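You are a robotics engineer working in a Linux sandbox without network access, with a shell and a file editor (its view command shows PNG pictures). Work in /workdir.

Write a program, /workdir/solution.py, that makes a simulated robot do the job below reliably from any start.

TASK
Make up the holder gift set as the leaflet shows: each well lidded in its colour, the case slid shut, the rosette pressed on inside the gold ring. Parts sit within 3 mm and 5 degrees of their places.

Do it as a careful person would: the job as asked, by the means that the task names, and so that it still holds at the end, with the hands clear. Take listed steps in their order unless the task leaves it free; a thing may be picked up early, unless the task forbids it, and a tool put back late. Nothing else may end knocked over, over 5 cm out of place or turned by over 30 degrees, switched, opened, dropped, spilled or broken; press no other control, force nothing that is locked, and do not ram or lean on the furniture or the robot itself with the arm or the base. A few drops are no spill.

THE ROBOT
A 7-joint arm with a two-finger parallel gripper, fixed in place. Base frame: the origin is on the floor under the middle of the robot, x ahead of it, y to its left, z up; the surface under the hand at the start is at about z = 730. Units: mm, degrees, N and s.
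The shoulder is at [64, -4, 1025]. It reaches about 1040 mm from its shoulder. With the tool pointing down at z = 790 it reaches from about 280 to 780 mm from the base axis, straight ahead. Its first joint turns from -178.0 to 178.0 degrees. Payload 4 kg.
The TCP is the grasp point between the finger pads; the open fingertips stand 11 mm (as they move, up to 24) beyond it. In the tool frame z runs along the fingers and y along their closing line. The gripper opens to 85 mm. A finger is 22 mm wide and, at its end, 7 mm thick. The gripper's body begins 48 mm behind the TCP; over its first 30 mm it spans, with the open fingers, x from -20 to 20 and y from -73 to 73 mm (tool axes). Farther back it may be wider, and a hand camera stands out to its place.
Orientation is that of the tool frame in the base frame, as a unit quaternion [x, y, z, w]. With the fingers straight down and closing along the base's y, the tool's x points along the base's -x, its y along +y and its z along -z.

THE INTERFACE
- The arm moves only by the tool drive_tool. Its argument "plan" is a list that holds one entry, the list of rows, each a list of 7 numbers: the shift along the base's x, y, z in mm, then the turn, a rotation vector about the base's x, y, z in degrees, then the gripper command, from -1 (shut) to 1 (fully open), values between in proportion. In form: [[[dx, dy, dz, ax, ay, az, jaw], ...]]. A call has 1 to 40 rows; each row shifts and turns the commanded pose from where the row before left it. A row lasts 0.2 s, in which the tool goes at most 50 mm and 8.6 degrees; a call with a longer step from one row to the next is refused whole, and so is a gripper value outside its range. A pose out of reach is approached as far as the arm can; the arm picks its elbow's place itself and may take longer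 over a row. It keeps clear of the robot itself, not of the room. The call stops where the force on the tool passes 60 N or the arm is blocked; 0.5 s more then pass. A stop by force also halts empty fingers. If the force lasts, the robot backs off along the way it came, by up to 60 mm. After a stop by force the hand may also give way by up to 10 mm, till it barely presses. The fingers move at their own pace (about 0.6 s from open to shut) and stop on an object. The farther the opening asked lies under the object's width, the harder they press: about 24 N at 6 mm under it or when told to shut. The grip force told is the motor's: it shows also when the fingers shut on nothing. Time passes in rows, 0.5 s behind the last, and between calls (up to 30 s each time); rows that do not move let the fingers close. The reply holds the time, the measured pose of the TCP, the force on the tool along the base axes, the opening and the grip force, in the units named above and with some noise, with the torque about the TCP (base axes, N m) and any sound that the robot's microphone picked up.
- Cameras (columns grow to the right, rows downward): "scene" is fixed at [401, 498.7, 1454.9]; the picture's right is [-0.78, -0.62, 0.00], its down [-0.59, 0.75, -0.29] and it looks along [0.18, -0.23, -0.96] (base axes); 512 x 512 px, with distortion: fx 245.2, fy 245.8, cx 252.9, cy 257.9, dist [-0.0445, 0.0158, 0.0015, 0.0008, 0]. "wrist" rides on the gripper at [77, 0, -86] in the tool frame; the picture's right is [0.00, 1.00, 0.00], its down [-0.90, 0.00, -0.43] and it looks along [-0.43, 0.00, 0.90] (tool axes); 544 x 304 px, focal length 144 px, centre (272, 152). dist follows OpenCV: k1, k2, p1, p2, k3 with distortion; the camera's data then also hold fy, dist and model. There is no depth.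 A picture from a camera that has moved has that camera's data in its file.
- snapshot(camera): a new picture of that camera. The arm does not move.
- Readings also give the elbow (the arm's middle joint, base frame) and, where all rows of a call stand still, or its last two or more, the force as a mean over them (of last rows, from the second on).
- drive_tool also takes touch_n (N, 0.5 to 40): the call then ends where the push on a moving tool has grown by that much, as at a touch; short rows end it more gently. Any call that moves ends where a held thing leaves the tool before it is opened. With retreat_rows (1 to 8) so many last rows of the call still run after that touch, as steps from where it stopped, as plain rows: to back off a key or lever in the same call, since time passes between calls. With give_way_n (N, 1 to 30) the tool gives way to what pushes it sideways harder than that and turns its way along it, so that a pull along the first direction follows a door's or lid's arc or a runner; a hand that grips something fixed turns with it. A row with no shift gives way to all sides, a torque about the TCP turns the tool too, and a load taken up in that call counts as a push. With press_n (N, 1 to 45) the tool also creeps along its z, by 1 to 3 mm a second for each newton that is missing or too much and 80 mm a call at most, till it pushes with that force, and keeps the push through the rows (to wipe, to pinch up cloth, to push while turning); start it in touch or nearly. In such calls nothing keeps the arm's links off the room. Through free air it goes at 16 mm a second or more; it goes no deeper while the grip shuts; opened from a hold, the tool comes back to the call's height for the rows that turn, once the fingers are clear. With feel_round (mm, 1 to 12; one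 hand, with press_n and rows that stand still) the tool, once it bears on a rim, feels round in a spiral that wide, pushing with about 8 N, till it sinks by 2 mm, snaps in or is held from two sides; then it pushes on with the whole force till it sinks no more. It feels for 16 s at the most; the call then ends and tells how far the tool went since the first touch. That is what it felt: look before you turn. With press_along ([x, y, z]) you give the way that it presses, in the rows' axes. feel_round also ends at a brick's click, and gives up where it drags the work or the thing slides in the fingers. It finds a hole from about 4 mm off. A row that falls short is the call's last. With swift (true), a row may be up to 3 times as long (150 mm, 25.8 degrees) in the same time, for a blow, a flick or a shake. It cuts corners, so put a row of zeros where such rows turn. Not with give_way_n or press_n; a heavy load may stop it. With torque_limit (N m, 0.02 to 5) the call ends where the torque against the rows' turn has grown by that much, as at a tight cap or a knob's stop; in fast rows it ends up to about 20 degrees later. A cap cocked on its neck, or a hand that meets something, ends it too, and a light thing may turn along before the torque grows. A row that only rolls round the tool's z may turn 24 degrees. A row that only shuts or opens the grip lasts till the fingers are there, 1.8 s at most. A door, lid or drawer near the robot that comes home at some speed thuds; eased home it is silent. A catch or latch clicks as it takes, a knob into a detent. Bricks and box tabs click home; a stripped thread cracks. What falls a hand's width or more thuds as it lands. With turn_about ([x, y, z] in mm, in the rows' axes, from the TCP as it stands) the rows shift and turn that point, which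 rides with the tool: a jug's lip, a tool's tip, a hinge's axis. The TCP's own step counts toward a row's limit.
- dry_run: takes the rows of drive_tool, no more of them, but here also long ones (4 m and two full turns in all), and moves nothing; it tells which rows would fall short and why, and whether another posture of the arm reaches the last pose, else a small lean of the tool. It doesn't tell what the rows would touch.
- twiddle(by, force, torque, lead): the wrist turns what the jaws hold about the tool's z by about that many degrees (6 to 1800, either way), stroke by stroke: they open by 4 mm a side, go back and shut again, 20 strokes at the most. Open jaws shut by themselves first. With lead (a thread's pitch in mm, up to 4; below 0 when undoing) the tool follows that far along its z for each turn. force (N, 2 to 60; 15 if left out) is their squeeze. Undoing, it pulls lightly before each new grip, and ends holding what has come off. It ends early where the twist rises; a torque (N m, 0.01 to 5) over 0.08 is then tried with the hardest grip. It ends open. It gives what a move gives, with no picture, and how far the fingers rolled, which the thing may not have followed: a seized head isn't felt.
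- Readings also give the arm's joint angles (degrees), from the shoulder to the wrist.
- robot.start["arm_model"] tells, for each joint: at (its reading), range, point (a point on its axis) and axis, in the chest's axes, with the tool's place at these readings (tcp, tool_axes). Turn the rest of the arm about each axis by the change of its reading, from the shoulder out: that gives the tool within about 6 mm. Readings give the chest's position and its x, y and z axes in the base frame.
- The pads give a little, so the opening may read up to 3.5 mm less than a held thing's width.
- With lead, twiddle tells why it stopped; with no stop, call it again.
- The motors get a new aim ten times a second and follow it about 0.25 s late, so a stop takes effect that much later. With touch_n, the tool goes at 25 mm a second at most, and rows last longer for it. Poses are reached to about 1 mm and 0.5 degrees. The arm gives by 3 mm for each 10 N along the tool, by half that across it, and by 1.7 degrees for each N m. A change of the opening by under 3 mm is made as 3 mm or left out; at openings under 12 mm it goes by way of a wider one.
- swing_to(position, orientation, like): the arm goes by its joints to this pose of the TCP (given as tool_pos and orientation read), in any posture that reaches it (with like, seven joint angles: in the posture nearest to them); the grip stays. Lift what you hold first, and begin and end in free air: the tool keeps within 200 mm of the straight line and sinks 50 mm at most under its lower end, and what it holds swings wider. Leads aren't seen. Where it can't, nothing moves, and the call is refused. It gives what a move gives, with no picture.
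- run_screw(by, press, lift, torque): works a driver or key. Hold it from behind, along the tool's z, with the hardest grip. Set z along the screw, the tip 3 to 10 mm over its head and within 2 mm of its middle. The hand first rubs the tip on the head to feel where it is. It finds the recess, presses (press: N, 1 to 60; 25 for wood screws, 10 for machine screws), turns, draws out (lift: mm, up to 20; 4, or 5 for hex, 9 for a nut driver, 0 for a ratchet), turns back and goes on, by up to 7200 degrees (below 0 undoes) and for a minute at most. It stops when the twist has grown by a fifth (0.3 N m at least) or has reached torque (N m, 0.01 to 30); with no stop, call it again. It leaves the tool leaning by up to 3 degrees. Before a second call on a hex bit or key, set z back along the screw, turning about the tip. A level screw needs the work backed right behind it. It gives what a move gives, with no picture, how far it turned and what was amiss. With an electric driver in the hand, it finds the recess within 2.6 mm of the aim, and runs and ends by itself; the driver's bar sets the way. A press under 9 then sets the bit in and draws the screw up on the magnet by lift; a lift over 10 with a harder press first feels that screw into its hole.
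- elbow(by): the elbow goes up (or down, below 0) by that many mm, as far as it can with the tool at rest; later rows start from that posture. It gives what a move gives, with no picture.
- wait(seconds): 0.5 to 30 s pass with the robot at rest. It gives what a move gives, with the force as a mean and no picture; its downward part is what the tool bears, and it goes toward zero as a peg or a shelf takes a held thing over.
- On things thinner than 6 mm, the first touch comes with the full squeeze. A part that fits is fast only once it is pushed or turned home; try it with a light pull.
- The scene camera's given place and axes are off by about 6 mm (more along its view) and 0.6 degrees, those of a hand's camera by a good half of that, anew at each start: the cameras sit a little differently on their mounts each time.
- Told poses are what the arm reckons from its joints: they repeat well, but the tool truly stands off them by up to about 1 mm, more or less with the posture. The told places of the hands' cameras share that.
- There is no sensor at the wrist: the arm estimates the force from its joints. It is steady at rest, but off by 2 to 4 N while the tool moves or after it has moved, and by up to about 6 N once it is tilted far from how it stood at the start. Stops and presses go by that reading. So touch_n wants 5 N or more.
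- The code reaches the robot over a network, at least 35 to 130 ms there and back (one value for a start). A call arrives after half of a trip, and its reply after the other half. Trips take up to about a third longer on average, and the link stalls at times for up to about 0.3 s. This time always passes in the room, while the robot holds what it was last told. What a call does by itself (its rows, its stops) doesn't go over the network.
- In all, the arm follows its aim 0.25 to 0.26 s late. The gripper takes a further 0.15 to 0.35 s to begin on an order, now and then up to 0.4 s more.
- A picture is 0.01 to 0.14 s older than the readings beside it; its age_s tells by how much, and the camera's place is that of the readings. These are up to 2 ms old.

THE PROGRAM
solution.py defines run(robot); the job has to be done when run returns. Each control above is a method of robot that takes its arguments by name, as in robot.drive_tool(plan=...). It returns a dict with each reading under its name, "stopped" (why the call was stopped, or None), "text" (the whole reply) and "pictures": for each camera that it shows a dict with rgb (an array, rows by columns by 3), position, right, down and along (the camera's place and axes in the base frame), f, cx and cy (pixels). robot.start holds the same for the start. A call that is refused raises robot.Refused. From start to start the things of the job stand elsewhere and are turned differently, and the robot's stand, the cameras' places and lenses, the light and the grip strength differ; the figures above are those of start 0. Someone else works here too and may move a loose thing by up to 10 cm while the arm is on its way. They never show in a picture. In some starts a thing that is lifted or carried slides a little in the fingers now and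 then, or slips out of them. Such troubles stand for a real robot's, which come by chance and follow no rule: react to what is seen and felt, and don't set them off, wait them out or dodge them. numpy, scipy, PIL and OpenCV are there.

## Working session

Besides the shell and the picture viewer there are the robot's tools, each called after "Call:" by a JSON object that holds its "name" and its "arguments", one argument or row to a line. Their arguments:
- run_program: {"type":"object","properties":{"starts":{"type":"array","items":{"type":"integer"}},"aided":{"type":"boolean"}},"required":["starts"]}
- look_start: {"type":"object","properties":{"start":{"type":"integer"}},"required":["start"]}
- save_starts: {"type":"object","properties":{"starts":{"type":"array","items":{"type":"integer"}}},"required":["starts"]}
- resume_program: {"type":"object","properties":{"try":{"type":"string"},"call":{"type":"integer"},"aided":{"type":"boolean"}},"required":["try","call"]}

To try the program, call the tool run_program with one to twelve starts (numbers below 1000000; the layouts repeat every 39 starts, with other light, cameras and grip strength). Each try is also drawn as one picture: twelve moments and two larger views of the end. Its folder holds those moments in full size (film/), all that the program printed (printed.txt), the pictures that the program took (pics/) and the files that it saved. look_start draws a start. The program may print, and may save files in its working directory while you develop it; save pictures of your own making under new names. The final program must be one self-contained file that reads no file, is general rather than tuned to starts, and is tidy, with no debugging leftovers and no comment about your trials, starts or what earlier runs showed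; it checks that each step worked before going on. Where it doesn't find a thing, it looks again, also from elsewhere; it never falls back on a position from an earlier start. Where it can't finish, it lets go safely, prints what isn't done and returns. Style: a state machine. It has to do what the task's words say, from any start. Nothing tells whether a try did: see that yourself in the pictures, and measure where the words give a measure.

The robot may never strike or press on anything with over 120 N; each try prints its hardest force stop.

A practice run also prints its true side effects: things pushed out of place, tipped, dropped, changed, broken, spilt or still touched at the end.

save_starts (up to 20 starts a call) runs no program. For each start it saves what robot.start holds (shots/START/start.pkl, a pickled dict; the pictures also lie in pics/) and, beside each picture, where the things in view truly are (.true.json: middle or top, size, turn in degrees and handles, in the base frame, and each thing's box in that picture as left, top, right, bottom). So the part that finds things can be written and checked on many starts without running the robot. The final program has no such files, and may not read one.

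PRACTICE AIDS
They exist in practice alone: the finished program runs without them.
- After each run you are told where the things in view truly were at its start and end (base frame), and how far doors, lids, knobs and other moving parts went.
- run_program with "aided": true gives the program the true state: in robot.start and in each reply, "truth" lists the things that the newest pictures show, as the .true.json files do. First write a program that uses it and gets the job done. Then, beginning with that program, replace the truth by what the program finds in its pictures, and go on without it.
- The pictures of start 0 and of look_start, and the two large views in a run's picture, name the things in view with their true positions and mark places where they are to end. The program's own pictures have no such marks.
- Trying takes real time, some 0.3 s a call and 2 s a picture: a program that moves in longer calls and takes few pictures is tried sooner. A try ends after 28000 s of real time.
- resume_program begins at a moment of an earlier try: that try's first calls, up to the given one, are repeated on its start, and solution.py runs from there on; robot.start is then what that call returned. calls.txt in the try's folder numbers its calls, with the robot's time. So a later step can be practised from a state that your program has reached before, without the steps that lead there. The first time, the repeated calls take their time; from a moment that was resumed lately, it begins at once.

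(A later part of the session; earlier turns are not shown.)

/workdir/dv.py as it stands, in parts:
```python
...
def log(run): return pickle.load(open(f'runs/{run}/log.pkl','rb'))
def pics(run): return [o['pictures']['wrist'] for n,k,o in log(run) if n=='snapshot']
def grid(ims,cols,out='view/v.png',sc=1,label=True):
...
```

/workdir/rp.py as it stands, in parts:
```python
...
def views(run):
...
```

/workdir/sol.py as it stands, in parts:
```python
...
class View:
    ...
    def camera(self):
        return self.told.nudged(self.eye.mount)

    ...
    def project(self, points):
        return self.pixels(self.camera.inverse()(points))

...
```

```bash
cd /workdir; cat src/f_find.py src/g_plan.py
```

```text
# ---------------------------------------------------------------- finding things

def fretwork(cell):
    """How the cover's plate looks from above, roughly."""
    xs, ys = (np.arange(-int(half / cell), int(half / cell) + 1) * cell for half in (102, 48))
    points = np.array([(x, y, 0) for y in ys for x in xs])
    holes = sum(np.exp(-(((petal.inverse()(points) - (6.5, 0, 0)) / (4.5, 2.6, 1)) ** 2).sum(1)) for petal in PETALS)
    return -holes.reshape(len(ys), len(xs)).astype(np.float32)


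FRETWORK_CELL = 1.5
FRETWORK = fretwork(FRETWORK_CELL)


def match_fretwork(view, cover, slack):
    """The cover, slid in its own plane by up to `slack` to where the fretwork agrees best; scored by that."""
    image, clear, steps = view.plan(cover.pose, 102 + slack, FRETWORK_CELL)
    measure = image @ np.float32((0.8, 0.2, -0.7))
    margin = (len(steps) - len(FRETWORK)) // 2 - int(slack / FRETWORK_CELL)
    weight = clear.astype(np.float32)
    mean = cv2.GaussianBlur(measure * weight, (0, 0), 14) / (cv2.GaussianBlur(weight, (0, 0), 14) + 1e-3)
    scores = cv2.matchTemplate(((measure - mean) * weight)[margin:-margin], FRETWORK, cv2.TM_CCOEFF_NORMED)
    _, score, _, where = cv2.minMaxLoc(scores)
    shift = (where - (np.array(scores.shape[::-1]) - 1) / 2) * FRETWORK_CELL
    return Thing(COVER, cover.pose.nudged([*shift, 0, 0, 0, 0]), score)


def settle_cover(cover, view, blockers):
    """Fit a roughly known cover: by its rim, then by its fretwork, which also scores it."""
    cover = refine(cover, [view], (15, 15, 6, 4, 4, 5), (7, 5, 4, 3), blockers, COVER.face)
    cover = match_fretwork(view, cover, 24)
    if cover.score > 0.12:
        cover = refine(cover, [view], (4, 4, 5, 3, 3, 2), (3, 2, 2, 1.5), blockers)
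    return match_fretwork(view, cover, 0)


def lip_evidence(view, cover, blockers):
    """How well the rim, and the redder wood of the lip, agree with the cover lying this way round."""
    colours = view.colours(cover.pose([(LIP[0] + 5, y, LIP[2]) for y in range(-45, 46, 10)]), blockers)
    reddish = (colours[:, 1] < 0.72 * colours[:, 0]).sum() - 0.5 * len(colours)
    return reddish / 20 + refine(cover, [view], (0.1, 0, 0, 0, 0, 0), (2,), blockers, COVER.face).score


def find_covers(view, centre, radius, blockers):
    guesses = search(view, COVER, centre, radius, COVER.rest, 4.0, 5, 0.4, blockers)
    guesses += [guess.turned(180) for guess in guesses]
    best = max((settle_cover(guess, view, blockers) for guess in guesses), key=lambda cover: cover.score, default=None)
    if best is None or best.score < 0.5 or best.pose.tilt > 20 or abs(best.pose.p[2] - COVER.rest) > 22:
        return []
    return [max((best, best.turned(180)), key=lambda cover: lip_evidence(view, cover, blockers))]


def rings(radii, z):
    return np.concatenate([Outline.ring((0, 0, z), radius, 1, BRIGHT, 20).point for radius in radii])


def shades(colours):
    """Hue (-180 to 180), saturation and value."""
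    hsv = cv2.cvtColor(np.maximum(colours, 0).reshape(1, -1, 3), cv2.COLOR_RGB2HSV).reshape(colours.shape)
    return wrap(hsv[..., 0]), hsv[..., 1], hsv[..., 2]


def bare(colours):
    _, saturation, value = shades(colours)
    return (saturation < 0.15) & (value > 0.55) & (value < 1.2)


def stands_on_table(view, thing, radius, blockers):
    """Tells a thing from a printed picture of it."""
    colours = view.colours(thing.pose(rings((radius, radius + 6), 0)), blockers + thing.solids)
    return len(colours) >= 8 and bare(colours).mean() > 0.4


def round_kind(view, pose, blockers):
    """Which of the round things has the colours seen at this pose."""
    points = pose(rings((10, 13, 16), DISC))
    colours = view.colours(points, blockers)
    if len(colours) < 20:
        return None
    hue, saturation, value = shades(colours)
    roughness = np.median(np.abs(np.diff(value)) / np.maximum(value[1:] + value[:-1], 0.01) * 2)
    hue, saturation, value = np.median([hue, saturation, value], axis=1)
    if -18 < hue < 12 and saturation > 0.4 and value > 0.6:
        return LIDS["red"]
    if 105 < hue < 165 and saturation > 0.24:
        return LIDS["green"]
    if 39 < hue < 62 and saturation > 0.5 and roughness < 0.075 and value > 0.8:
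        return LIDS["yellow"]
    if 35.5 < hue < 50 and saturation > 0.45 and roughness > 0.085:
        return ROSETTE
    return None


def find_lids(view, centre, radius, blockers):
    lids = []
    for kind in LIDS.values():
        for guess in search(view, kind, centre, radius, TABLE, 2.0, 12, 0.55, blockers):
            lid = refine(guess, [view], (5, 5, 0, 0, 0, 0), (3, 2, 2), blockers)
            if lid.score > 0.55 and round_kind(view, lid.pose, blockers + lid.solids[:1]) is kind:
                lids.append(lid)
    return [lid for lid in lids if stands_on_table(view, lid, 32, blockers)]


def centre_rosette(view, rosette):
    """Move the pose to the middle of the patch that differs in colour from what the rosette stands on."""
    pose = rosette.pose
    for _ in range(3):
        image, _, steps = view.plan(pose.shifted(Z * 7), 26, 0.5)
        x, y = np.meshgrid(steps, steps)
        distance = np.hypot(x, y)
        tone = image / np.maximum(image.sum(2, keepdims=True), 0.05)
        contrast = np.linalg.norm(tone - np.median(tone[(distance > 24) & (distance < 26)], axis=0), axis=2)
        patch = (distance < 13) | (distance < 25.5) & (contrast > 0.5 * np.median(contrast[distance < 17]))
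        pose = pose.nudged([x[patch].mean(), y[patch].mean(), 0, 0, 0, 0])
    return Thing(ROSETTE, pose, rosette.score)


def find_rosettes(view, centre, radius, blockers):
    guesses = search(view, ROSETTE, centre, radius, TABLE, 2.0, 12, 0.6, blockers)
    return [centre_rosette(view, guess) for guess in guesses
            if round_kind(view, guess.pose, blockers) is ROSETTE and stands_on_table(view, guess, 32, blockers)]


def find_blocks(view, centre, radius, blockers):
    blocks = [refine(guess, [view], (5, 5, 0, 0, 0, 5), (3, 2, 2), blockers)
              for guess in search(view, BLOCK, centre, radius, TABLE, 2.0, 6, 0.55, blockers)]
    return [block for block in blocks if block.score > 0.87 and stands_on_table(view, block, 58, blockers)]


def find_case(view):
    guesses = search(view, CASE, view.camera.p, 450, TABLE, 3.5, 3, 0.4)
    cases = [refine(guess, [view], (15, 15, 8, 0, 0, 5), (5, 4, 3, 2, 2)) for guess in guesses]
    for case in sorted(cases, key=lambda case: -case.score):
        felt = view.colours(case.pose([(x, y, FELT) for x in (-35, 35) for y in range(-40, 41, 8)]), case.solids)
        if case.score > 0.45 and len(felt) >= 6 and np.mean(felt[:, 1] < 0.45 * felt[:, 0]) > 0.7:
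            return Thing(CASE, case.pose.levelled(TABLE))
    return None


def find_leaflets(view, bench, blockers):
    """Sheets that stand behind the case and face the robot."""
    leaflets = []
    for guess in search(view, LEAFLET, view.camera.p, 650, TABLE, 6.0, 14, 0.6, blockers):
        local = bench.inverse() @ guess.pose
        paper = view.colours(guess.pose(SHEET([(x, 15, 0) for x in range(-200, 201, 10)])))
        table = view.colours(guess.pose([(x, -10, 0) for x in range(-200, 201, 10)]))
        if (abs(local.yaw) < 25 and CASE_SIZE[1] < local.p[1] < 350 and min(len(paper), len(table)) >= 10
                and bare(table).mean() > 0.5 and np.median(paper.min(1)) > 1.15 * np.median(table)):
            leaflets.append(refine(guess, [view], (40, 8, 0, 0, 0, 4), (8, 6, 4, 3, 2), blockers))
    return [leaflet for leaflet in leaflets if leaflet.score > 0.55]


def distinct(things, apart):
    """Of things that lie closer than `apart`, only the best."""
    kept = []
    for thing in sorted(things, key=lambda thing: -thing.score):
        if all(gap(thing.pose.p, other.pose.p) > apart for other in kept):
            kept.append(thing)
    return kept


FINDERS = {BLOCK: find_blocks, COVER: find_covers, ROSETTE: find_rosettes, **dict.fromkeys(LIDS.values(), find_lids)}


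# ---------------------------------------------------------------- grips

class Handle:
    """How a kind of thing is taken: the openings to use, and the hand's possible poses in the thing's frame."""

    def __init__(self, width, gape, release):
        self.width, self.gape, self.release = width, gape, release
        self.holds = []

    def add(self, spot, yaw, pitch, lean=0, cost=0.0):
        """`spot` is where the lowest corner of the fingertips comes to, seen along the jaws."""
        axes = hand_axes(yaw, pitch, lean)
        rise = 11 * abs(axes[2, 0]) + (self.width / 2 + 7.5) * abs(axes[2, 1])
        hold = Pose(np.add(spot, Z * rise) - axes[:, 2] * fingertip(self.width), axes)
        self.holds.append((cost + abs(pitch) + 4 * abs(lean), hold))


def make_handles():
    block, lid, cover, rosette = Handle(45, 62, 52), Handle(14, 30, 24), Handle(11.6, 28, 24), Handle(42, 60, 56)
    for pitch in range(0, 41, 5):
        for yaw in range(0, 360, 15):
            ahead = turn(Z * yaw)[:, 0]
            lid.add(ahead * pitch / 4.5 + Z * 12.5, yaw, pitch)
            rosette.add(ahead * pitch / 8 + Z * 2.5, yaw, pitch)
        for yaw in (0, 180):
            block.add(Z * (21 - pitch / 6), yaw, pitch)
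            for lean in (-20, -10, 10, 20):
                block.add(Z * (16 - abs(lean) / 2), yaw, pitch, lean)
        for side, back, lean in itertools.product((-1, 1), (0, 20, 38), (-10, 0, 10)):
            cover.add(((LIP[0] + COVER_ENDS[1]) / 2, -side * back, 1.5), side * 90, pitch, lean, back / 2)
    return {BLOCK: block, COVER: cover, ROSETTE: rosette, **dict.fromkeys(LIDS.values(), lid)}


HANDLES = make_handles()


@functools.lru_cache(maxsize=None)
def hand_points(opening):
    return np.concatenate([link.lattice(14) for link in fingers(opening)] + [part.lattice(30) for part in HAND_BODY])


def strain(hand):
    """A cost for how awkward a pose is for the arm."""
    if stretch(hand) > REACH or abs(roll_of(hand)) > MAX_ROLL or gap(hand.p, SHOULDER) < 240:
        return np.inf
    return 0.08 * abs(roll_of(hand)) + 0.5 * max(stretch(hand) - (REACH - 20), 0)


def crowding(hand, opening, solids):
    """A cost for how near the hand comes to the solids."""
    points = hand(hand_points(opening))
    if points[:, 2].min() < TABLE + 0.5:
        return np.inf
    gaps = np.array([solid.distance(points).min() for solid in solids
                     if solid.distance(hand.p[None])[0] < 200] + [np.inf])
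    return np.inf if gaps.min() < 0 else 0.6 * (np.maximum(10 - gaps, 0) ** 2).sum()


def cheapest(options, extra):
    """Of (cost, value) pairs, the one with the lowest cost + extra(value); extra is never negative."""
    best = (np.inf, None)
    for cost, value in sorted(options, key=lambda option: option[0]):
        if cost >= best[0]:
            break
        best = min(best, (cost + extra(value), value), key=lambda option: option[0])
    return best


def plan_put(kind, hold, goals, solids):
    """(cost, goal): the best of the goal poses for a thing that is held so."""
    return cheapest([(strain(goal @ hold) + strain(goal.shifted(Z * 25) @ hold), goal) for goal in goals],
                    lambda goal: crowding(goal @ hold, HANDLES[kind].release, solids))


def plan_take(thing, solids, onward=lambda hold: 0.0):
    """(cost, hold): the best way to take the thing; onward(hold) is the cost of what is to follow."""
    def extra(hold):
        hand = thing.pose @ hold
        cost = sum(crowding(hand @ Pose(Z * -back), handle.gape, solids) for back in (0, 20))
        return cost + onward(hold) if cost < np.inf else cost

    handle = HANDLES[thing.kind]
    return cheapest([(cost + strain(thing.pose @ hold), hold) for cost, hold in handle.holds], extra)


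def camera_over(spot, yaw, pitch=0.0):
    """A hand pose that has the camera at the spot, tipped further if the arm is too short."""
    while True:
        axes = hand_axes(yaw, pitch)
        hand = Pose(spot - axes @ CAMERA.p, axes)
        if stretch(hand) < REACH or pitch > 40:
            return within_reach(hand)
        pitch += 3


# ---------------------------------------------------------------- the table

class Bench:
    """What is known of the table.  Its frame lies under the case, with y away from the robot."""

    CELL, SPAN = 5.0, 600.0

    def __init__(self, case):
        self.case = case
        self.frame = case.pose if abs(wrap(case.pose.yaw + 90 - bearing(case.pose.p))) < 90 else case.turned(180).pose
        self.bulk = [CASE_BULK.placed(case.pose)]
        self.loose, self.leaflets = [], []
        self.free = False

    def solids(self, but=None):
        stops = Box.between((-CASE_SIZE[0] - 13, -CASE_SIZE[1] - 13, 0), (CASE_SIZE[0] + 13, CASE_SIZE[1] + 13, 12))
        things = [self.case, *self.leaflets, *self.loose]
        return [stops.placed(self.frame)] + [solid for thing in things if thing is not but for solid in thing.solids]

    def chart(self, view):
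        """Note the leaflets and the bare table that a view shows."""
        self.leaflets = distinct(self.leaflets + find_leaflets(view, self.frame, self.bulk), 300)
        image, clear, _ = view.plan(self.frame, self.SPAN, self.CELL)
        self.free = self.free | clear & bare(image)

    def update(self, view, centre, radius, kinds):
        """Replace what is remembered of these kinds around a spot by what the view shows."""
        found = [thing for finder in dict.fromkeys(FINDERS[kind] for kind in kinds)
                 for thing in finder(view, centre, radius, self.bulk)]
        found = distinct([thing for thing in found if abs(self.frame.inverse()(thing.pose.p)[0]) < self.SPAN - 40], 28)

        def outdated(old):
            if any(gap(old.pose.p, new.pose.p) < 28 or old.kind is new.kind is COVER for new in found):
                return True
            in_view = view.sees(old.pose(old.kind.face.point), self.bulk).mean() > 0.9
            return old.kind in kinds and gap(old.pose.p, centre) < radius - 10 and in_view

        self.loose = [thing for thing in self.loose if not outdated(thing)] + found
        return found
```

```bash
cd /workdir; cat src/h_job.py; cat exp3.py; cat dev.py; cat rp.py; cat dv.py; cat lay.py
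```

```text
# ---------------------------------------------------------------- the job

FAR_ROW, NEAR_ROW = ("red", "yellow", "green"), ("yellow", "green", "red")     # from the closed end, as in the leaflet
TRAVEL = TABLE + 140.0
GROOVE = SILL + 0.5


class Step:
    """One part that has to go to one place, which is given in the case's frame."""

    def __init__(self, name, kind, place, base=None):
        self.name, self.kind, self.place, self.base = name, kind, place, base
        self.result = None
        self.tries = 0


def leaflet_steps():
    blocks = [Step(f"block in pocket {k + 1}", BLOCK, flat(x, 0, FLOOR, 90)) for k, x in enumerate(POCKETS)]
    lids = [Step(f"{colour} lid on the {row} well of block {k + 1}", LIDS[colour],
                 flat(POCKETS[k], y, FLOOR + BLOCK_SIZE[2] - PLUG), blocks[k])
            for row, y, colours in (("far", WELL, FAR_ROW), ("near", -WELL, NEAR_ROW)) for k, colour in enumerate(colours)]
    cover = Step("case slid shut", COVER, flat(0, 0, GROOVE + PLATE))
    return blocks + lids + [cover, Step("rosette pressed on", ROSETTE, cover.place, cover)]


class GiveUp(Exception):
    pass


class Job:
    def __init__(self, robot):
        self.robot, self.arm, self.eye = robot, Arm(robot), Eye()
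        self.steps = leaflet_steps()
        self.bench = self.step = self.target = self.hold = None
        self.lookouts = 0

    def run(self):
        state = self.find_case
        try:
            while state:
                state = state()
        except GiveUp as trouble:
            print("Stopped:", trouble)

    # ---- helpers

    def look(self, margin=4):
        picture = self.robot.snapshot(camera="wrist")["pictures"]["wrist"]
        view = View(picture, self.eye, self.arm.opening, margin)
        self.arm.pose = view.hand
        return view

    def travel(self, goal, height=TRAVEL):
        """Up, across and down; from and to the back of the table by way of the case's line."""
        def lifted(pose):
            return within_reach(pose.shifted(Z * max(height - pose.p[2], 0)))

        def drawn_in(pose):
            return pose.shifted(-self.bench.frame.R[:, 1] * max(self.bench.frame.inverse()(pose.p)[1] - 20, 0))

        ends = [lifted(self.arm.pose), lifted(goal)]
        way = [ends[0], *(map(drawn_in, ends) if gap(ends[0].p, ends[1].p) > 80 else ()), ends[1], goal]
        way = [pose for pose, last in zip(way, [self.arm.pose] + way) if pose is goal or np.linalg.norm(pose.p - last.p) > 2]
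        return self.arm.move(*way)

    def look_from(self, x, y, height, pitch=0.0):
        """A picture with the camera over a spot of the bench."""
        frame = self.bench.frame
        self.travel(camera_over(frame((x, y, height)), frame.yaw + 90, pitch))
        return self.look()

    def solids(self, but=None):
        return self.bench.solids(but) + [solid for step in self.steps if step.result for solid in step.result.solids]

    def place_of(self, step, case):
        """Where the step's part belongs, given how the parts below it have come to lie."""
        place = self.bench.case.pose @ step.place
        if step.base and step.base.result:
            ideal = self.bench.case.pose @ step.base.place
            actual = step.base.result.pose
            actual = flat(*actual.p[:2], ideal.p[2], ideal.yaw + wrap(actual.yaw - ideal.yaw, 180))
            place = actual @ ideal.inverse() @ place
        return case.pose @ self.bench.case.pose.inverse() @ place

    def goals(self):
        place = self.place_of(self.step, self.bench.case)
        if self.step.kind is COVER:
            return [place.nudged([245, 0, 0, 0, 0, 0])]
        return [place @ flat(0, 0, 0, yaw) for yaw in range(0, 360, self.step.kind.period or 15)]

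    def held(self, view):
        """The part as it lies in the fingers."""
        kind = self.step.kind
        pads = view.hand @ Pose(Z * (fingertip(HANDLES[kind].width) - 6))
        thing = Thing(kind, view.hand @ self.hold.inverse())
        if kind is COVER:
            thing = refine(thing, [view], (2, 0.7, 2, 5, 3, 1.5), (9, 7, 5, 4), outline=COVER.face, pivot=pads)
        if kind is not ROSETTE:
            thing = refine(thing, [view], (3, 0.7, 2, 1.5, 4, 1.5), (3, 2, 2, 1.5) if kind is COVER else (5, 4, 3, 2, 2), pivot=pads)
        print("held", kind.name, round(thing.score, 2), *describe(pads, view.hand @ self.hold.inverse(), thing.pose))
        return thing

    # ---- states

    def find_case(self):
        arm = self.arm
        arm.move(within_reach(arm.pose.shifted(Z * max(0, 1040 - arm.pose.p[2]))))
        middle = float(np.clip(bearing(arm.pose.p), 25, 45))
        for sweep in (0, -30, 30, -60, 60, -90, 90):
            arm.unwind(Pose(SHOULDER + turn(Z * (middle + sweep)) @ (470, 0, 0), hand_axes(middle + sweep, 15)))
            view = self.look()
            case = find_case(view)
            if case:
                self.eye.grey = view.grey
                self.bench = Bench(case)
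                return self.calibrate
        raise GiveUp("the case is not to be seen")

    def calibrate(self):
        frame, views = self.bench.frame, []
        for spot, yaw, pitch in (((0, -70, 190), 90, 20), ((-40, -50, 140), 10, 0), ((50, -70, 150), 170, 0), ((0, -40, 125), 90, 12)):
            self.travel(within_reach(frame @ Pose(spot, hand_axes(yaw, pitch))), TABLE + 125)
            views.append(self.look())
        case, mount = max((calibrate(self.bench.case.turned(yaw), views) for yaw in (0, 180)), key=lambda fit: fit[0].score)
        print("case", case.pose.p.round(1), round(case.pose.yaw, 2), round(case.score, 2), mount.round(2))
        self.eye.mount, self.bench = mount, Bench(case)
        self.bench.chart(views[0])
        return self.survey

    def survey(self):
        for x in (280, 0, -280):
            view = self.look_from(x, -110, 370, 15)
            self.bench.chart(view)
            self.bench.update(view, view.camera.p, 330, FINDERS)
        print([(t.kind.name, *self.bench.frame.inverse()(t.pose.p)[:2].round().tolist()) for t in self.bench.loose + self.bench.leaflets])
        return self.choose

    def choose(self):
        self.step = next((step for step in self.steps if not step.result), None)
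        if self.step is None:
            return None
        self.step.tries += 1
        if self.step.tries > 3:
            raise GiveUp("too many tries")
        things = [thing for thing in self.bench.loose if thing.kind is self.step.kind]
        if not things:
            return self.survey
        self.target = min(things, key=lambda thing: self.plan(thing)[0])
        return self.approach

    def plan(self, thing):
        solids, goals = self.solids(thing), self.goals()
        return plan_take(thing, solids, lambda hold: min(plan_put(thing.kind, hold, goals, solids)[0], 500))

    def approach(self):
        kind = self.step.kind
        cost, hold = self.plan(self.target)
        if hold is None:
            raise GiveUp("no grip")
        self.arm.set_jaws(HANDLES[kind].gape)
        self.travel(within_reach(self.target.pose @ hold @ Pose(Z * -70)))
        view = self.look()
        found = [thing for thing in self.bench.update(view, self.target.pose.p, 130, [kind]) if thing.kind is kind]
        seen = min(found, key=lambda thing: gap(thing.pose.p, self.target.pose.p), default=None)
        if seen is None:
            return self.choose
        if kind.period == 180 and abs(wrap(seen.pose.yaw - self.target.pose.yaw)) > 90:
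            seen.pose = seen.turned(180).pose
        moved = gap(seen.pose.p, self.target.pose.p) > 8 or abs(wrap(seen.pose.yaw - self.target.pose.yaw)) > 6
        self.target, self.hold = seen, hold
        print(self.step.name, "cost", round(cost), "pitch", round(180 - hold.tilt), "roll", round(roll_of(view.hand)), seen.pose.p.round(1), round(seen.pose.yaw, 1))
        return self.approach if moved else self.grasp

    def grasp(self):
        arm, handle = self.arm, HANDLES[self.step.kind]
        hand = self.target.pose @ self.hold
        ok = arm.move(hand @ Pose(Z * -30), step=20) and arm.move(hand, step=5, touch_n=9)
        print("  down", ok, (arm.pose.p - hand.p).round(1), arm.force)
        self.hold = self.target.pose.inverse() @ arm.pose
        arm.grip(0)
        print("  grip", arm.opening, arm.force)
        self.bench.loose.remove(self.target)
        arm.move(within_reach(arm.pose.shifted(Z * 25)), step=8)
        return self.carry

    def carry(self):
        kind = self.step.kind
        if kind is COVER:
            self.arm.move(within_reach(self.arm.pose.shifted(Z * 90)), step=15)
        view = self.look(1)
        self.hold = self.held(view).pose.inverse() @ view.hand
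        cost, self.goal = plan_put(kind, self.hold, self.goals(), self.solids())
        if self.goal is None:
            raise GiveUp("needs staging")
        if kind is COVER:
            return self.slide
        if kind is ROSETTE:
            return self.stick
        self.travel(within_reach(self.goal.shifted(Z * 20) @ self.hold))
        return self.seat

    def slide(self):
        arm = self.arm
        self.travel(self.goal @ self.hold)
        for _ in range(3):
            view = self.look(1)
            part = self.held(view)
            self.hold = part.pose.inverse() @ view.hand
            case = refine(self.bench.case, [view], (1.5, 1.5, 1, 0.1, 0.1, 0.3), (3, 2, 2), part.solids)
            goal = case.pose @ self.bench.case.pose.inverse() @ self.goal
            print("  case", round(case.score, 2), (case.pose.p - self.bench.case.pose.p).round(2), "cover", *describe(goal @ Pose(X * -112), goal, part.pose))
            arm.move(goal @ self.hold, step=3, spin=1)
        along = -case.pose.R[:, 0]
        for length, step in ((14, 1), (20, 2), (60, 4), (100, 4), (45, 3), (10, 1)):
            ok = arm.shift(along * length, step, touch_n=8)
            view = self.look(1)
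            part = self.held(view)
            self.hold = part.pose.inverse() @ view.hand
            rel = case.pose.inverse() @ part.pose
            print("  in", ok, rel.p.round(2), turn_of(rel.R).round(2), arm.force)
            if not ok:
                break
        arm.grip(24)
        arm.shift(Z * 25, 8)
        return self.inspect

    def stick(self):
        arm = self.arm
        hand = self.goal @ self.hold
        self.travel(hand.shifted(Z * 15))
        self.look(1)
        arm.move(hand.shifted(Z * 10), step=5, spin=2)
        free = arm.shift(Z * -13, 1.0, touch_n=7)
        print("  touch", free, (arm.pose.p - hand.p).round(2), arm.force)
        arm.grip(56)
        arm.shift(Z * 30, 8)
        self.look_from(0, 0, 230)
        arm.set_jaws(0)
        top = self.goal @ Pose(Z * (ROSETTE_TOP + 24), hand_axes(90 - self.goal.yaw + self.bench.frame.yaw, 0))
        self.travel(top.shifted(Z * 10))
        free = arm.shift(Z * -25, 1.0, touch_n=10)
        print("  press", free, (arm.pose.p - top.p).round(2), arm.force)
        arm.shift(Z * 30, 8)
        self.look_from(0, 0, 230)
        return None

    def seat(self):
        arm, kind = self.arm, self.step.kind
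        view = self.look(1)
        part = self.held(view)
        for solid in part.solids:
            view.block_out(solid, 3)
        case = refine(self.bench.case, [view], (1.5, 1.5, 0.7, 0, 0, 0.4), (3, 2, 2), self.solids()[5:])
        shift = case.pose @ self.bench.case.pose.inverse()
        print("  case", round(case.score, 2), (case.pose.p - self.bench.case.pose.p).round(2), round(case.pose.yaw - self.bench.case.pose.yaw, 2))
        goal = shift @ self.goal
        self.hold = part.pose.inverse() @ view.hand
        hand = goal @ self.hold
        arm.move(hand.shifted(Z * 10), step=5, spin=2)
        print("  above", (arm.pose.p - hand.p).round(2), turn_of(arm.pose.R @ hand.R.T).round(2), arm.force)
        free = arm.shift(Z * -13, 1.0, touch_n=7)
        print("  touch", free, (arm.pose.p - hand.p).round(2), arm.force)
        arm.grip(HANDLES[kind].release)
        arm.move(within_reach(arm.pose.shifted(Z * 25)), step=8)
        return self.inspect

    def inspect(self):
        self.arm.set_jaws(60)
        step = self.step
        view = self.look_from(step.place.p[0], 20, 215)
        place = self.place_of(step, self.bench.case)
        thing = refine(Thing(step.kind, place), [view], (3, 3, 0.5, 2, 2, 3 if step.kind.period else 0), blockers=self.solids()[1:])
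        rel = place.inverse() @ thing.pose
        print("  result", round(thing.score, 2), rel.p.round(2), turn_of(rel.R).round(1))
        step.result = thing
        return self.choose


def describe(pivot, old, new):
    rel = pivot.inverse() @ new @ old.inverse() @ pivot
    return rel.p.round(2), turn_of(rel.R).round(1)


def run(robot):
    Job(robot).run()

def run(robot):
    a=Arm(robot)
    for w in (36,33,30,27):
        a.grip(w); o=REC.log[-1][2]; print(w,o['gripper_width'],o['grasp_force'],o['wrist_force'])
        a.shift(Z*15,3); r=robot.snapshot(camera='wrist'); t=[t['centre']+t['size'] for t in r['truth'] if 'rosette' in t['name']]; print('   ',t,REC.log[-2][2]['grasp_force']); a.shift(Z*-15,3)
        if t[0][2]>750: break
    a.grip(60); a.shift(Z*60,10); robot.snapshot(camera='wrist')

# ---- dev wrapper
import pickle as _pk
class _Rec:
    def __init__(s, r): s.r=r; s.start=r.start; s.Refused=r.Refused; s.log=[('start',{},r.start)]
    def __getattr__(s, n):
        def f(**kw):
            out=getattr(s.r,n)(**kw); s.log.append((n,kw,out)); return out
        return f
_run=run
def run(robot):
    global REC
    REC=_Rec(robot)
    try: _run(REC)
    finally: _pk.dump(REC.log,open('log.pkl','wb'))
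from sol import *
from dv import *
import re
np.set_printoptions(suppress=True,precision=2,linewidth=160)
def views(run):
    txt=open(f'runs/{run}/printed.txt').read()
    m=re.search(r'case \[(.*?)\] (\S+) \S+ \[(.*?)\]',txt)
    eye=Eye(); L=log(run); out=[]; op=85
    for n,k,o in L:
        if 'gripper_width' in o: op=o['gripper_width']
        if n=='snapshot':
            if eye.grey is None: eye.grey=View(o['pictures']['wrist'],eye,op).grey; eye.mount=np.array(m[3].split(),float)
            v=View(o['pictures']['wrist'],eye,op); v.truth=o.get('truth'); v.rgb=o['pictures']['wrist']['rgb']; v.opening=op; out.append(v)
    return out,Thing(CASE,flat(*map(float,m[1].split()),float(m[2])))
def draw(v,things,sc=2,crop=None,mask=False,allpts=False):
    im=np.clip(v.image*130,0,255)
    if mask: im[v.clear==0]+=(0,0,50)
    im=cv2.resize(np.clip(im,0,255).astype(np.uint8),None,fx=sc,fy=sc,interpolation=cv2.INTER_CUBIC)
    for t in things:
        P=t.pose(t.kind.outline.point); ok=v.sees(P,t.solids)|allpts
        for q in v.project(P[ok]):
            if np.abs(q).max()<3000: cv2.circle(im,tuple(((q+.5)*sc-.5).round().astype(int)),0 if sc<3 else 1,(0,255,255),-1)
    if crop is not None:
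        c=((v.project(crop[0]) if len(crop[0])==3 else np.array(crop[0]))*sc).astype(int); w,h=crop[1:]
        a=int(np.clip(c[0]-w//2,0,im.shape[1]-w));b=int(np.clip(c[1]-h//2,0,im.shape[0]-h)); im=im[b:b+h,a:a+w]
    return np.ascontiguousarray(im)
def ortho(v,pose,xr,yr,res,grid=5,gain=170):
    xs=np.arange(xr[0],xr[1],res); ys=np.arange(yr[1],yr[0],-res)
    P=pose(np.stack([*np.meshgrid(xs,ys),np.zeros((len(ys),len(xs)))],-1))
    im=(255*np.clip(v.sample(v.project(P))*gain/255,0,1)**.7).astype(np.uint8)
    if grid:
        for x in np.arange(np.ceil(xr[0]/grid)*grid,xr[1],grid):
            for y in np.arange(np.ceil(yr[0]/grid)*grid,yr[1],grid):
                cv2.circle(im,(int(round((x-xr[0])/res)),int(round((yr[1]-y)/res))),1,(0,0,255) if (x%10 or y%10) else (0,255,255),-1)
    return im
import pickle,cv2,numpy as np,glob,json
def log(run): return pickle.load(open(f'runs/{run}/log.pkl','rb'))
def pics(run): return [o['pictures']['wrist'] for n,k,o in log(run) if n=='snapshot']
def grid(ims,cols,out='view/v.png',sc=1,label=True):
    ims=[cv2.resize(i,None,fx=sc,fy=sc,interpolation=cv2.INTER_CUBIC if sc>1 else cv2.INTER_AREA) for i in ims]
    h=max(i.shape[0] for i in ims);w=max(i.shape[1] for i in ims)
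    ims=[np.pad(i,((0,h-i.shape[0]),(0,w-i.shape[1]),(0,0))) for i in ims]
    if label:
        for k,i in enumerate(ims): cv2.putText(i,str(label[k] if label is not True else k),(3,16),0,.55,(0,255,255),2)
    while len(ims)%cols: ims.append(ims[0]*0)
    cv2.imwrite(out,np.vstack([np.hstack(ims[i:i+cols]) for i in range(0,len(ims),cols)])[...,::-1])
from sol import *
import json
def layout(s):
    T=[]
    for c in ('scene','wrist'):
        j=json.load(open(f'shots/{s}/pics/000_{c}.true.json'))
        j=j if isinstance(j,list) else j.get('things',j)
        for t in j:
            if not any(u['name']==t['name'] and np.allclose(u['centre'],t['centre'],atol=2) for u in T): T.append(t)
    return T
if __name__=='__main__':
  import matplotlib
```

```bash
cd /workdir; ls runs; ls runs/011_start13 runs/011_start13/pics runs/011_start13/film; tail -20 runs/011_start13/printed.txt; tail -30 runs/010_start13/calls.txt | cut -c1-200
```

```text
002_start1
004_start0
005_start0
005_start1
005_start2
005_start7
006_start13
007_start11
007_start17
007_start18
007_start29
007_start33
007_start35
007_start36
007_start4
008_start13
009_start13
010_start13
011_start13
runs/011_start13:
calls.txt
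film
film.png
log.pkl
pics
printed.txt
solution.py

runs/011_start13/film:
00_0s.png
01_16s.png
02_30s.png
03_36s.png
04_49s.png
05_61s.png
06_73s.png
07_84s.png
08_97s.png
09_103s.png
10_115s.png
11_124s.png

runs/011_start13/pics:
091_wrist.json
091_wrist.png
096_wrist.json
096_wrist.png
100_wrist.json
100_wrist.png
105_wrist.json
105_wrist.png
110_wrist.json
110_wrist.png
36 38.5 3.5 [0.3, -0.5, 1.5]
    [[335.0, 498.0, 740.0, 44.0, 44.0, 21.0]] 0.1
33 36.5 8.4 [0.5, -0.4, 7.6]
    [[335.0, 497.0, 740.0, 44.0, 44.0, 21.0]] 0.0
30 33.5 9.4 [-0.6, -1.6, 10.0]
    [[335.0, 497.0, 748.0, 44.0, 44.0, 21.0]] 3.7
27 31.5 9.6 [-0.7, -3.7, 11.5]
    [[335.0, 497.0, 745.0, 44.0, 44.0, 21.0]] 3.5
45 70.1 s snapshot
46 71.6 s drive_tool
47 71.7 s snapshot
48 73.2 s drive_tool
49 73.3 s snapshot
50 74.0 s drive_tool
51 74.1 s snapshot
52 79.1 s drive_tool
53 79.1 s snapshot
54 80.1 s drive_tool
55 82.5 s drive_tool
56 84.4 s drive_tool
57 86.0 s drive_tool
58 86.0 s snapshot
59 87.6 s drive_tool
60 88.9 s drive_tool
61 90.5 s drive_tool
62 90.5 s snapshot
63 92.1 s drive_tool
64 93.4 s drive_tool
65 95.0 s drive_tool
66 95.0 s snapshot
67 96.6 s drive_tool
68 97.9 s drive_tool
69 99.5 s drive_tool
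70 99.5 s snapshot
71 101.1 s drive_tool
72 102.8 s drive_tool
73 104.6 s drive_tool
74 104.6 s snapshot
```

View /workdir/start0/pics/000_scene.png

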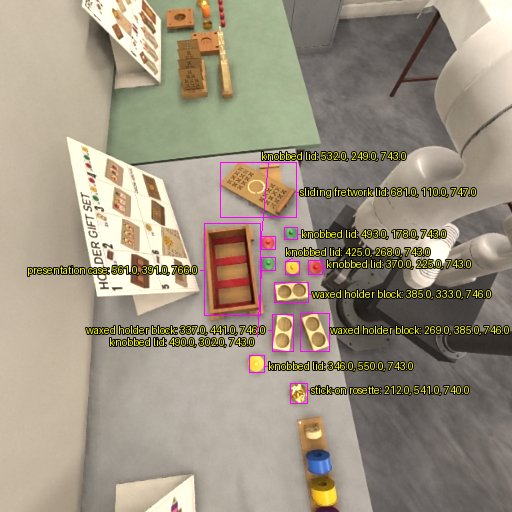

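```bash
cd /workdir; cat exp2.py; cat runs/010_start13/printed.txt | tail -20; python3 -c "
from dv import *
P=pics('010_start13')
print(len(P))
L=log('010_start13')
i=0
for n,k,o in L:
    if n=='snapshot':
        print(i,np.round(o['pictures']['wrist']['position']),[t['centre'] for t in o['truth'] if 'rosette' in t['name']]); i+=1
"
```

```text
def run(robot):
    np.set_printoptions(suppress=True,precision=2)
    j=Job(robot); j.find_case(); j.calibrate(); j.survey(); a=j.arm; F=j.bench.frame
    a.set_jaws(85)
    for spot in ((185,55,122),(200,0,125),(185,-50,122)):
        j.look_from(*spot)
    j.travel(F@Pose((355,0,105),hand_axes(90,10))); v=j.look(); p0=v.hand
    for d in [(0,0,0),(0,0,0),(0,0,.5),(0,0,.5),(0,0,1),(0,0,-.5),(0,0,-.5),(0,0,-1),(-5,0,0),(-5,0,0),(5,0,0),(5,0,0),(0,0,0)]:
        a.shift(F.R@d,1.0); r=a.pose; v=j.look()
        print(d,'read',F.R.T@(r.p-p0.p),'cam',F.R.T@(v.hand.p-p0.p),F.R.T@turn_of(v.hand.R@p0.R.T))
    j.step=j.steps[-1]; j.target=[t for t in j.bench.loose if t.kind is ROSETTE][0]
    while j.approach()!=j.grasp: pass
    hand=j.target.pose@j.hold
    a.move(hand@Pose(Z*-30),step=20); a.move(hand,step=5,touch_n=9)
    for w in (48,45,42,39):
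        a.grip(w); o=REC.log[-1][2]; print(w,o['gripper_width'],o['grasp_force'],o['wrist_force'])
        a.shift(Z*15,3); r=robot.snapshot(camera='wrist'); print('   ',[t['centre']+t['size'] for t in r['truth'] if 'rosette' in t['name']],REC.log[-2][2]['grasp_force']); a.shift(Z*-15,3)
    a.grip(60); a.shift(Z*60,10); j.look()
(0, 0, 0.5) read [ 0.3  -0.43 -0.47] cam [ 0.08  0.06 -0.99] [-0.01  0.    0.01]
(0, 0, 0.5) read [ 0.09 -0.36  0.73] cam [-0.1   0.24  0.08] [0.02 0.02 0.01]
(0, 0, 1) read [ 0.37 -0.5   1.73] cam [0.04 0.21 1.1 ] [-0.    0.02 -0.  ]
(0, 0, -0.5) read [ 0.44 -0.43  1.73] cam [0.05 0.21 1.1 ] [-0.    0.01 -0.  ]
(0, 0, -0.5) read [ 0.3  -0.29  0.53] cam [ 0.07  0.05 -0.09] [-0.01  0.01  0.01]
(0, 0, -1) read [ 0.37 -0.36 -0.47] cam [ 0.    0.27 -0.99] [-0.01  0.01  0.01]
(-5, 0, 0) read [-4.58 -0.79  0.43] cam [-5.01 -0.07 -0.11] [ 0.01 -0.    0.01]
(-5, 0, 0) read [-9.32 -0.59 -0.57] cam [-9.79 -0.35 -0.91] [ 0.01 -0.01  0.01]
(5, 0, 0) read [-4.79 -0.58 -0.57] cam [-5.14 -0.18 -1.08] [-0.02  0.03  0.  ]
(5, 0, 0) read [ 0.02 -0.57 -0.47] cam [-0.23  0.26 -0.73] [0.03 0.02 0.01]
(0, 0, 0) read [-0.13 -0.57 -0.57] cam [-0.38  0.25 -0.72] [0.02 0.02 0.01]
rosette pressed on cost 1 pitch 0 roll -2 [336.  499.2 730. ] 0.0
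48 48.0 0.1 [-1.7, -1.1, 3.2]
    [[335.0, 498.0, 740.0, 44.0, 44.0, 21.0]] 0.1
45 45.2 0.0 [0.5, -2.7, -0.2]
    [[335.0, 498.0, 740.0, 44.0, 44.0, 21.0]] 0.0
42 42.0 0.1 [0.0, -1.3, 2.6]
    [[335.0, 498.0, 740.0, 44.0, 44.0, 21.0]] 0.1
39 39.5 0.0 [0.2, -1.8, 0.5]
    [[335.0, 498.0, 740.0, 44.0, 44.0, 21.0]] 0.0
31
0 [ 429.  370. 1129.] [[335.0, 498.0, 740.0]]
1 [ 502.  332. 1029.] [[335.0, 498.0, 740.0]]
2 [521. 303. 958.] [[335.0, 498.0, 740.0]]
3 [463. 332. 968.] [[335.0, 498.0, 740.0]]
4 [534. 365. 957.] [[335.0, 498.0, 740.0]]
5 [ 647.   81. 1100.] [[335.0, 498.0, 740.0]]
6 [ 448.  279. 1099.] [[335.0, 498.0, 740.0]]
7 [ 250.  478. 1101.] [[335.0, 498.0, 740.0]]
8 [696. 264. 851.] [[335.0, 498.0, 740.0]]
9 [668. 215. 854.] [[335.0, 498.0, 740.0]]
10 [622. 190. 852.] [[335.0, 498.0, 740.0]]
11 [821. 149. 936.] [[335.0, 498.0, 740.0]]
12 [821. 149. 935.] [[335.0, 498.0, 740.0]]
13 [821. 149. 935.] [[335.0, 498.0, 740.0]]
14 [821. 149. 935.] [[335.0, 498.0, 740.0]]
15 [821. 149. 936.] [[335.0, 498.0, 740.0]]
16 [821. 149. 937.] [[335.0, 498.0, 740.0]]
17 [821. 149. 937.] [[335.0, 498.0, 740.0]]
18 [821. 149. 936.] [[335.0, 498.0, 740.0]]
19 [821. 149. 935.] [[335.0, 498.0, 740.0]]
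20 [817. 152. 936.] [[335.0, 498.0, 740.0]]
21 [813. 155. 935.] [[335.0, 498.0, 740.0]]
22 [817. 152. 935.] [[335.0, 498.0, 740.0]]
23 [821. 149. 936.] [[335.0, 498.0, 740.0]]
24 [820. 149. 936.] [[335.0, 498.0, 740.0]]
25 [373. 567. 912.] [[335.0, 498.0, 740.0]]
26 [374. 565. 856.] [[335.0, 498.0, 740.0]]
27 [375. 566. 857.] [[335.0, 498.0, 740.0]]
28 [375. 566. 856.] [[335.0, 498.0, 740.0]]
29 [375. 566. 857.] [[335.0, 498.0, 740.0]]
30 [375. 566. 902.] [[335.0, 498.0, 740.0]]
```

```bash
cd /workdir; python3 -c "
from rp import *
V,case=views('010_start13')
ims=[]
c=np.array([335.5,498.3,738])
for i in (25,26,29,30,7,1):
    v=V[i]
    q=v.project(c).round().astype(int); r=int(144*42/np.linalg.norm(v.camera.p-c))
    im=np.pad(v.rgb,((80,80),(80,80),(0,0)))[q[1]+80-r:q[1]+80+r,q[0]+80-r:q[0]+80+r]
    ims.append(cv2.resize(im,(420,420),interpolation=cv2.INTER_CUBIC))
P=pics('011_start13')
for p in P[:5:2]:
    im=p['rgb'][100:220,212:332]; ims.append(cv2.resize(im,(420,420),interpolation=cv2.INTER_CUBIC))
grid(ims,3)
"
```

```text
(no output)
```

View /workdir/view/v.png

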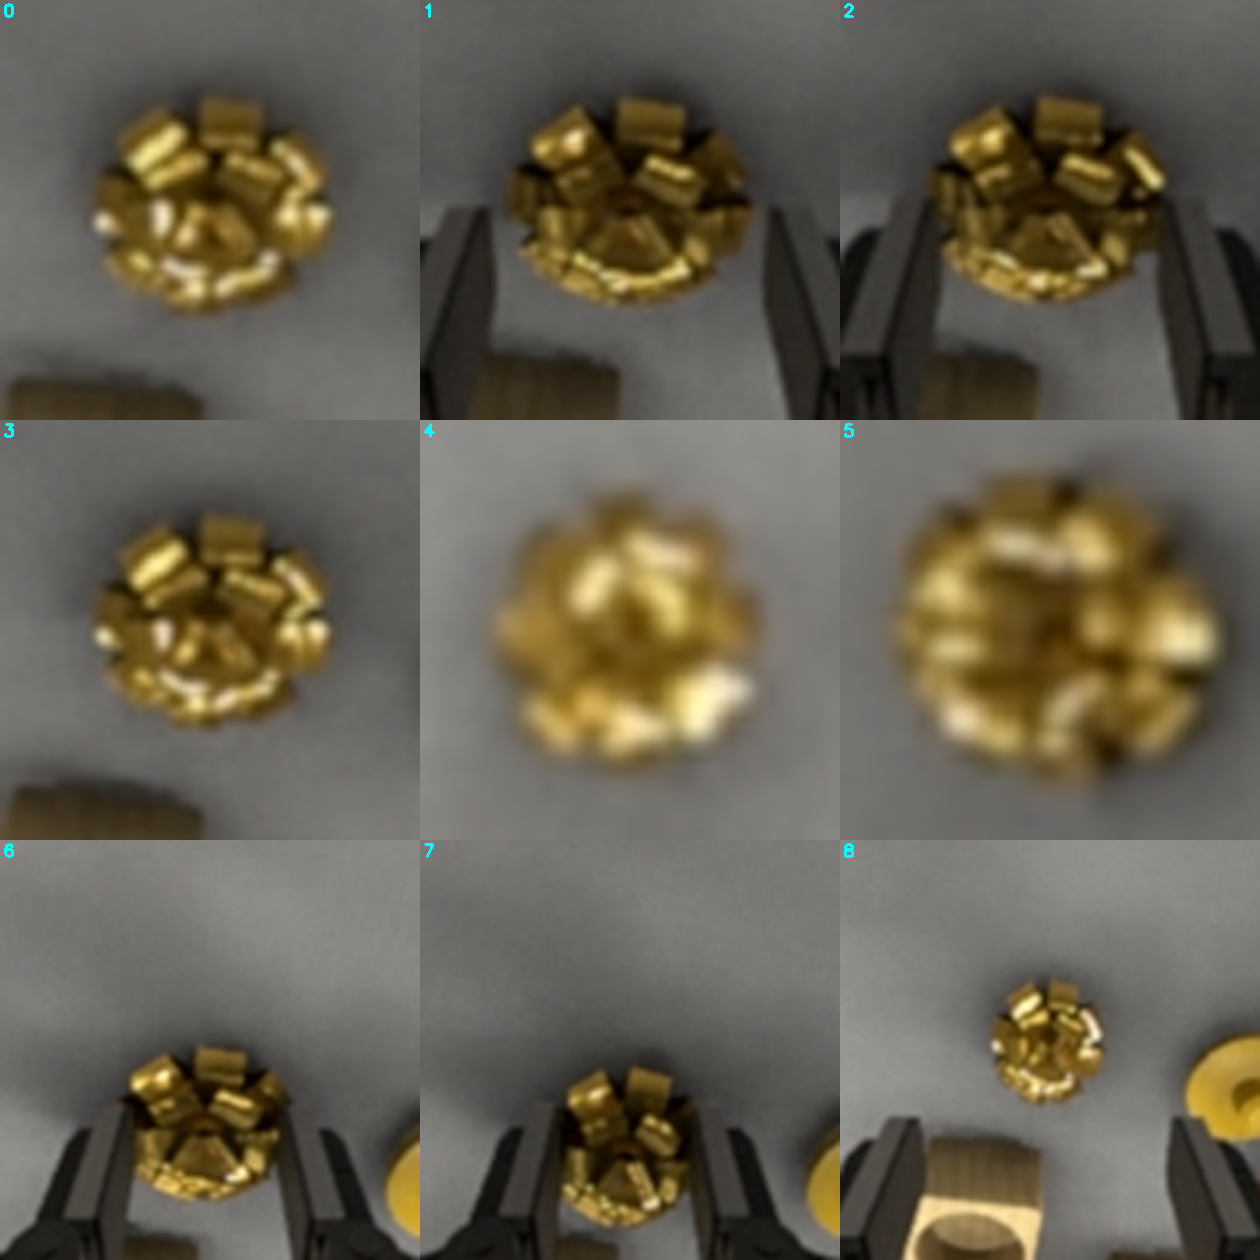

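```bash
cd /workdir; python3 -c "
from rp import *
for run in ('010_start13','011_start13'):
  L=log(run)
  for n,k,o in L[-24:]:
    if n=='snapshot': print('snap',[ (t['centre'],t['size'],t.get('turn')) for t in o['truth'] if 'rosette' in t['name']]); continue
    print(n,np.round(np.sum(k.get('plan',[[[0]*7]])[0],0)[:3]),o['tool_pos'],o['gripper_width'],o['grasp_force'],o['wrist_force'],o['moment'],o['stopped'])
print(L[-3][2]['text'])
print([t for t in L[-1][2]['truth'] if 'rosette' in t['name']])
"
```

```text
snap [([335.0, 498.0, 740.0], [44.0, 44.0, 21.0], None)]
drive_tool [-443.  394.  -11.] [334.9, 500.2, 825.6] 60.5 0.1 [0.5, -2.7, 0.5] [0.38, 0.21, -0.03] None
snap [([335.0, 498.0, 740.0], [44.0, 44.0, 21.0], None)]
drive_tool [  1.  -1. -40.] [336.0, 499.6, 785.9] 60.5 0.1 [0.3, -0.7, 0.3] [0.07, 0.06, 0.08] None
drive_tool [ -0.  -0. -31.] [335.4, 498.1, 754.3] 60.0 0.0 [-1.7, -1.1, 3.2] [0.19, -0.18, -0.06] None
drive_tool [0. 0. 0.] [335.4, 498.1, 754.3] 48.0 0.1 [-1.7, -1.1, 3.2] [0.2, -0.19, -0.07] None
drive_tool [ 0.  0. 15.] [335.8, 498.2, 769.5] 48.0 0.1 [0.9, -1.9, -1.0] [0.28, 0.16, 0.08] None
snap [([335.0, 498.0, 740.0], [44.0, 44.0, 21.0], None)]
drive_tool [  0.   0. -15.] [335.6, 498.0, 754.3] 48.0 0.1 [0.3, -2.7, -0.1] [0.39, 0.05, 0.12] None
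drive_tool [0. 0. 0.] [335.6, 498.0, 754.5] 45.2 0.0 [0.5, -2.7, -0.2] [0.39, 0.11, 0.12] None
drive_tool [ 0.  0. 15.] [335.9, 498.6, 769.8] 45.2 0.0 [0.4, 0.2, -1.4] [0.01, 0.07, 0.09] None
snap [([335.0, 498.0, 740.0], [44.0, 44.0, 21.0], None)]
drive_tool [  0.   0. -15.] [335.7, 498.4, 754.1] 45.2 0.1 [0.0, -1.3, 2.7] [0.09, -0.03, 0.04] None
drive_tool [0. 0. 0.] [335.7, 498.4, 754.0] 42.0 0.1 [0.0, -1.3, 2.6] [0.11, -0.07, 0.04] None
drive_tool [ 0.  0. 15.] [336.1, 498.7, 769.6] 42.0 0.1 [1.0, -0.7, 0.4] [0.0, 0.18, -0.02] None
snap [([335.0, 498.0, 740.0], [44.0, 44.0, 21.0], None)]
drive_tool [  0.   0. -15.] [335.8, 498.0, 754.5] 42.0 0.0 [0.2, -1.7, 0.5] [0.23, 0.04, 0.0] None
drive_tool [0. 0. 0.] [335.7, 497.9, 754.4] 39.5 0.0 [0.2, -1.8, 0.5] [0.23, 0.04, 0.0] None
drive_tool [ 0.  0. 15.] [336.4, 498.7, 769.6] 39.2 0.0 [0.9, -0.8, 0.0] [0.14, 0.09, 0.0] None
snap [([335.0, 498.0, 740.0], [44.0, 44.0, 21.0], None)]
drive_tool [  0.   0. -15.] [336.1, 498.6, 754.8] 39.2 0.3 [0.4, -0.3, 1.8] [-0.03, 0.21, 0.06] None
drive_tool [0. 0. 0.] [336.1, 498.6, 754.8] 60.5 0.0 [0.5, -0.5, 1.2] [-0.01, 0.19, 0.05] None
drive_tool [ 0.  0. 60.] [335.9, 498.6, 815.3] 60.5 0.1 [1.0, -0.4, 1.5] [0.01, 0.15, -0.07] None
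snap [([335.0, 498.0, 740.0], [44.0, 44.0, 21.0], None)]
start [0 0 0] [336.1, 498.5, 754.5] 39.2 0.1 [0.4, -0.3, 1.8] [-0.03, 0.21, 0.06] None
drive_tool [0. 0. 0.] [336.1, 498.5, 754.6] 38.5 3.5 [0.3, -0.5, 1.5] [-0.02, 0.18, 0.07] None
drive_tool [ 0.  0. 15.] [336.2, 498.3, 763.0] 36.5 0.1 [-0.3, -0.9, -2.2] [0.0, -0.05, 0.03] stopped in row 3: the held thing left the tool; the commanded pose is now the measured one
snap [([335.0, 498.0, 740.0], [44.0, 44.0, 21.0], None)]
drive_tool [  0.   0. -15.] [336.6, 499.6, 753.2] 38.8 5.6 [0.6, 0.2, 7.7] [-0.08, -0.01, 0.02] None
drive_tool [0. 0. 0.] [336.6, 499.7, 752.9] 36.5 8.4 [0.5, -0.4, 7.6] [-0.07, -0.05, 0.06] None
drive_tool [ 0.  0. 15.] [336.0, 498.5, 762.7] 32.5 0.0 [-1.8, -1.0, -1.2] [0.05, -0.11, -0.02] stopped in row 5: the held thing left the tool; the commanded pose is now the measured one
snap [([335.0, 497.0, 740.0], [44.0, 44.0, 21.0], None)]
drive_tool [  0.   0. -15.] [336.7, 499.8, 753.6] 35.2 6.3 [-1.6, -2.0, 9.9] [0.1, -0.14, 0.22] None
drive_tool [0. 0. 0.] [336.7, 499.8, 753.2] 33.5 9.4 [-0.6, -1.6, 10.0] [0.0, 0.01, -0.05] None
drive_tool [ 0.  0. 15.] [335.8, 498.2, 763.0] 31.2 3.7 [2.1, -1.4, -0.1] [0.24, 0.35, 0.14] None
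snap [([335.0, 497.0, 748.0], [44.0, 44.0, 21.0], None)]
drive_tool [  0.   0. -15.] [336.5, 499.6, 753.3] 32.5 6.5 [-0.4, -3.7, 10.9] [0.16, 0.05, 0.06] None
drive_tool [0. 0. 0.] [336.6, 499.7, 753.4] 31.5 9.6 [-0.7, -3.7, 11.5] [0.27, -0.04, 0.08] None
drive_tool [ 0.  0. 15.] [335.7, 498.4, 762.6] 28.8 3.5 [0.2, -0.3, -0.5] [0.07, -0.02, -0.17] None
snap [([335.0, 497.0, 745.0], [44.0, 44.0, 21.0], None)]
drive_tool [  0.   0. -15.] [336.7, 499.9, 754.4] 30.5 6.8 [-0.6, -1.3, 10.5] [-0.21, 0.08, 0.07] None
drive_tool [0. 0. 0.] [336.6, 499.9, 754.4] 59.5 0.2 [-0.2, -0.1, 1.1] [-0.17, 0.06, 0.05] None
drive_tool [ 0.  0. 60.] [335.7, 498.1, 807.8] 59.5 0.1 [0.0, -1.1, -0.5] [0.13, 0.04, -0.01] None
snap [([335.0, 497.0, 740.0], [44.0, 44.0, 21.0], None)]
t: 121.9
tool_pos: [336.6, 499.9, 754.4]
orientation: [0.864, 0.503, 0.0, 0.0]
wrist_force: [-0.2, -0.1, 1.1]
mean force: [-0.18, -0.09, 1.32]
moment: [-0.17, 0.06, 0.05]
gripper_width: 59.5
grasp_force: 0.2
joint angles: [52.4, 55.0, -16.1, 78.2, 17.4, 49.3, -12.9]
elbow: [274.0, 269.0, 1268.0]
joints allow a turn about the tool's z of: [210.0, -220.0]
chest position: [0.2, -0.0, 1024.9]
chest axes: [[1.0, 0.0, 0.0], [0.0, 1.0, 0.0], [0.0, 0.0, 1.0]]
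[{'name': 'stick-on rosette', 'centre': [335.0, 497.0, 740.0], 'size': [44.0, 44.0, 21.0], 'yaw': -51.0, 'tilt': 0, 'foot_top_z': [730.0, 751.0]}]
```

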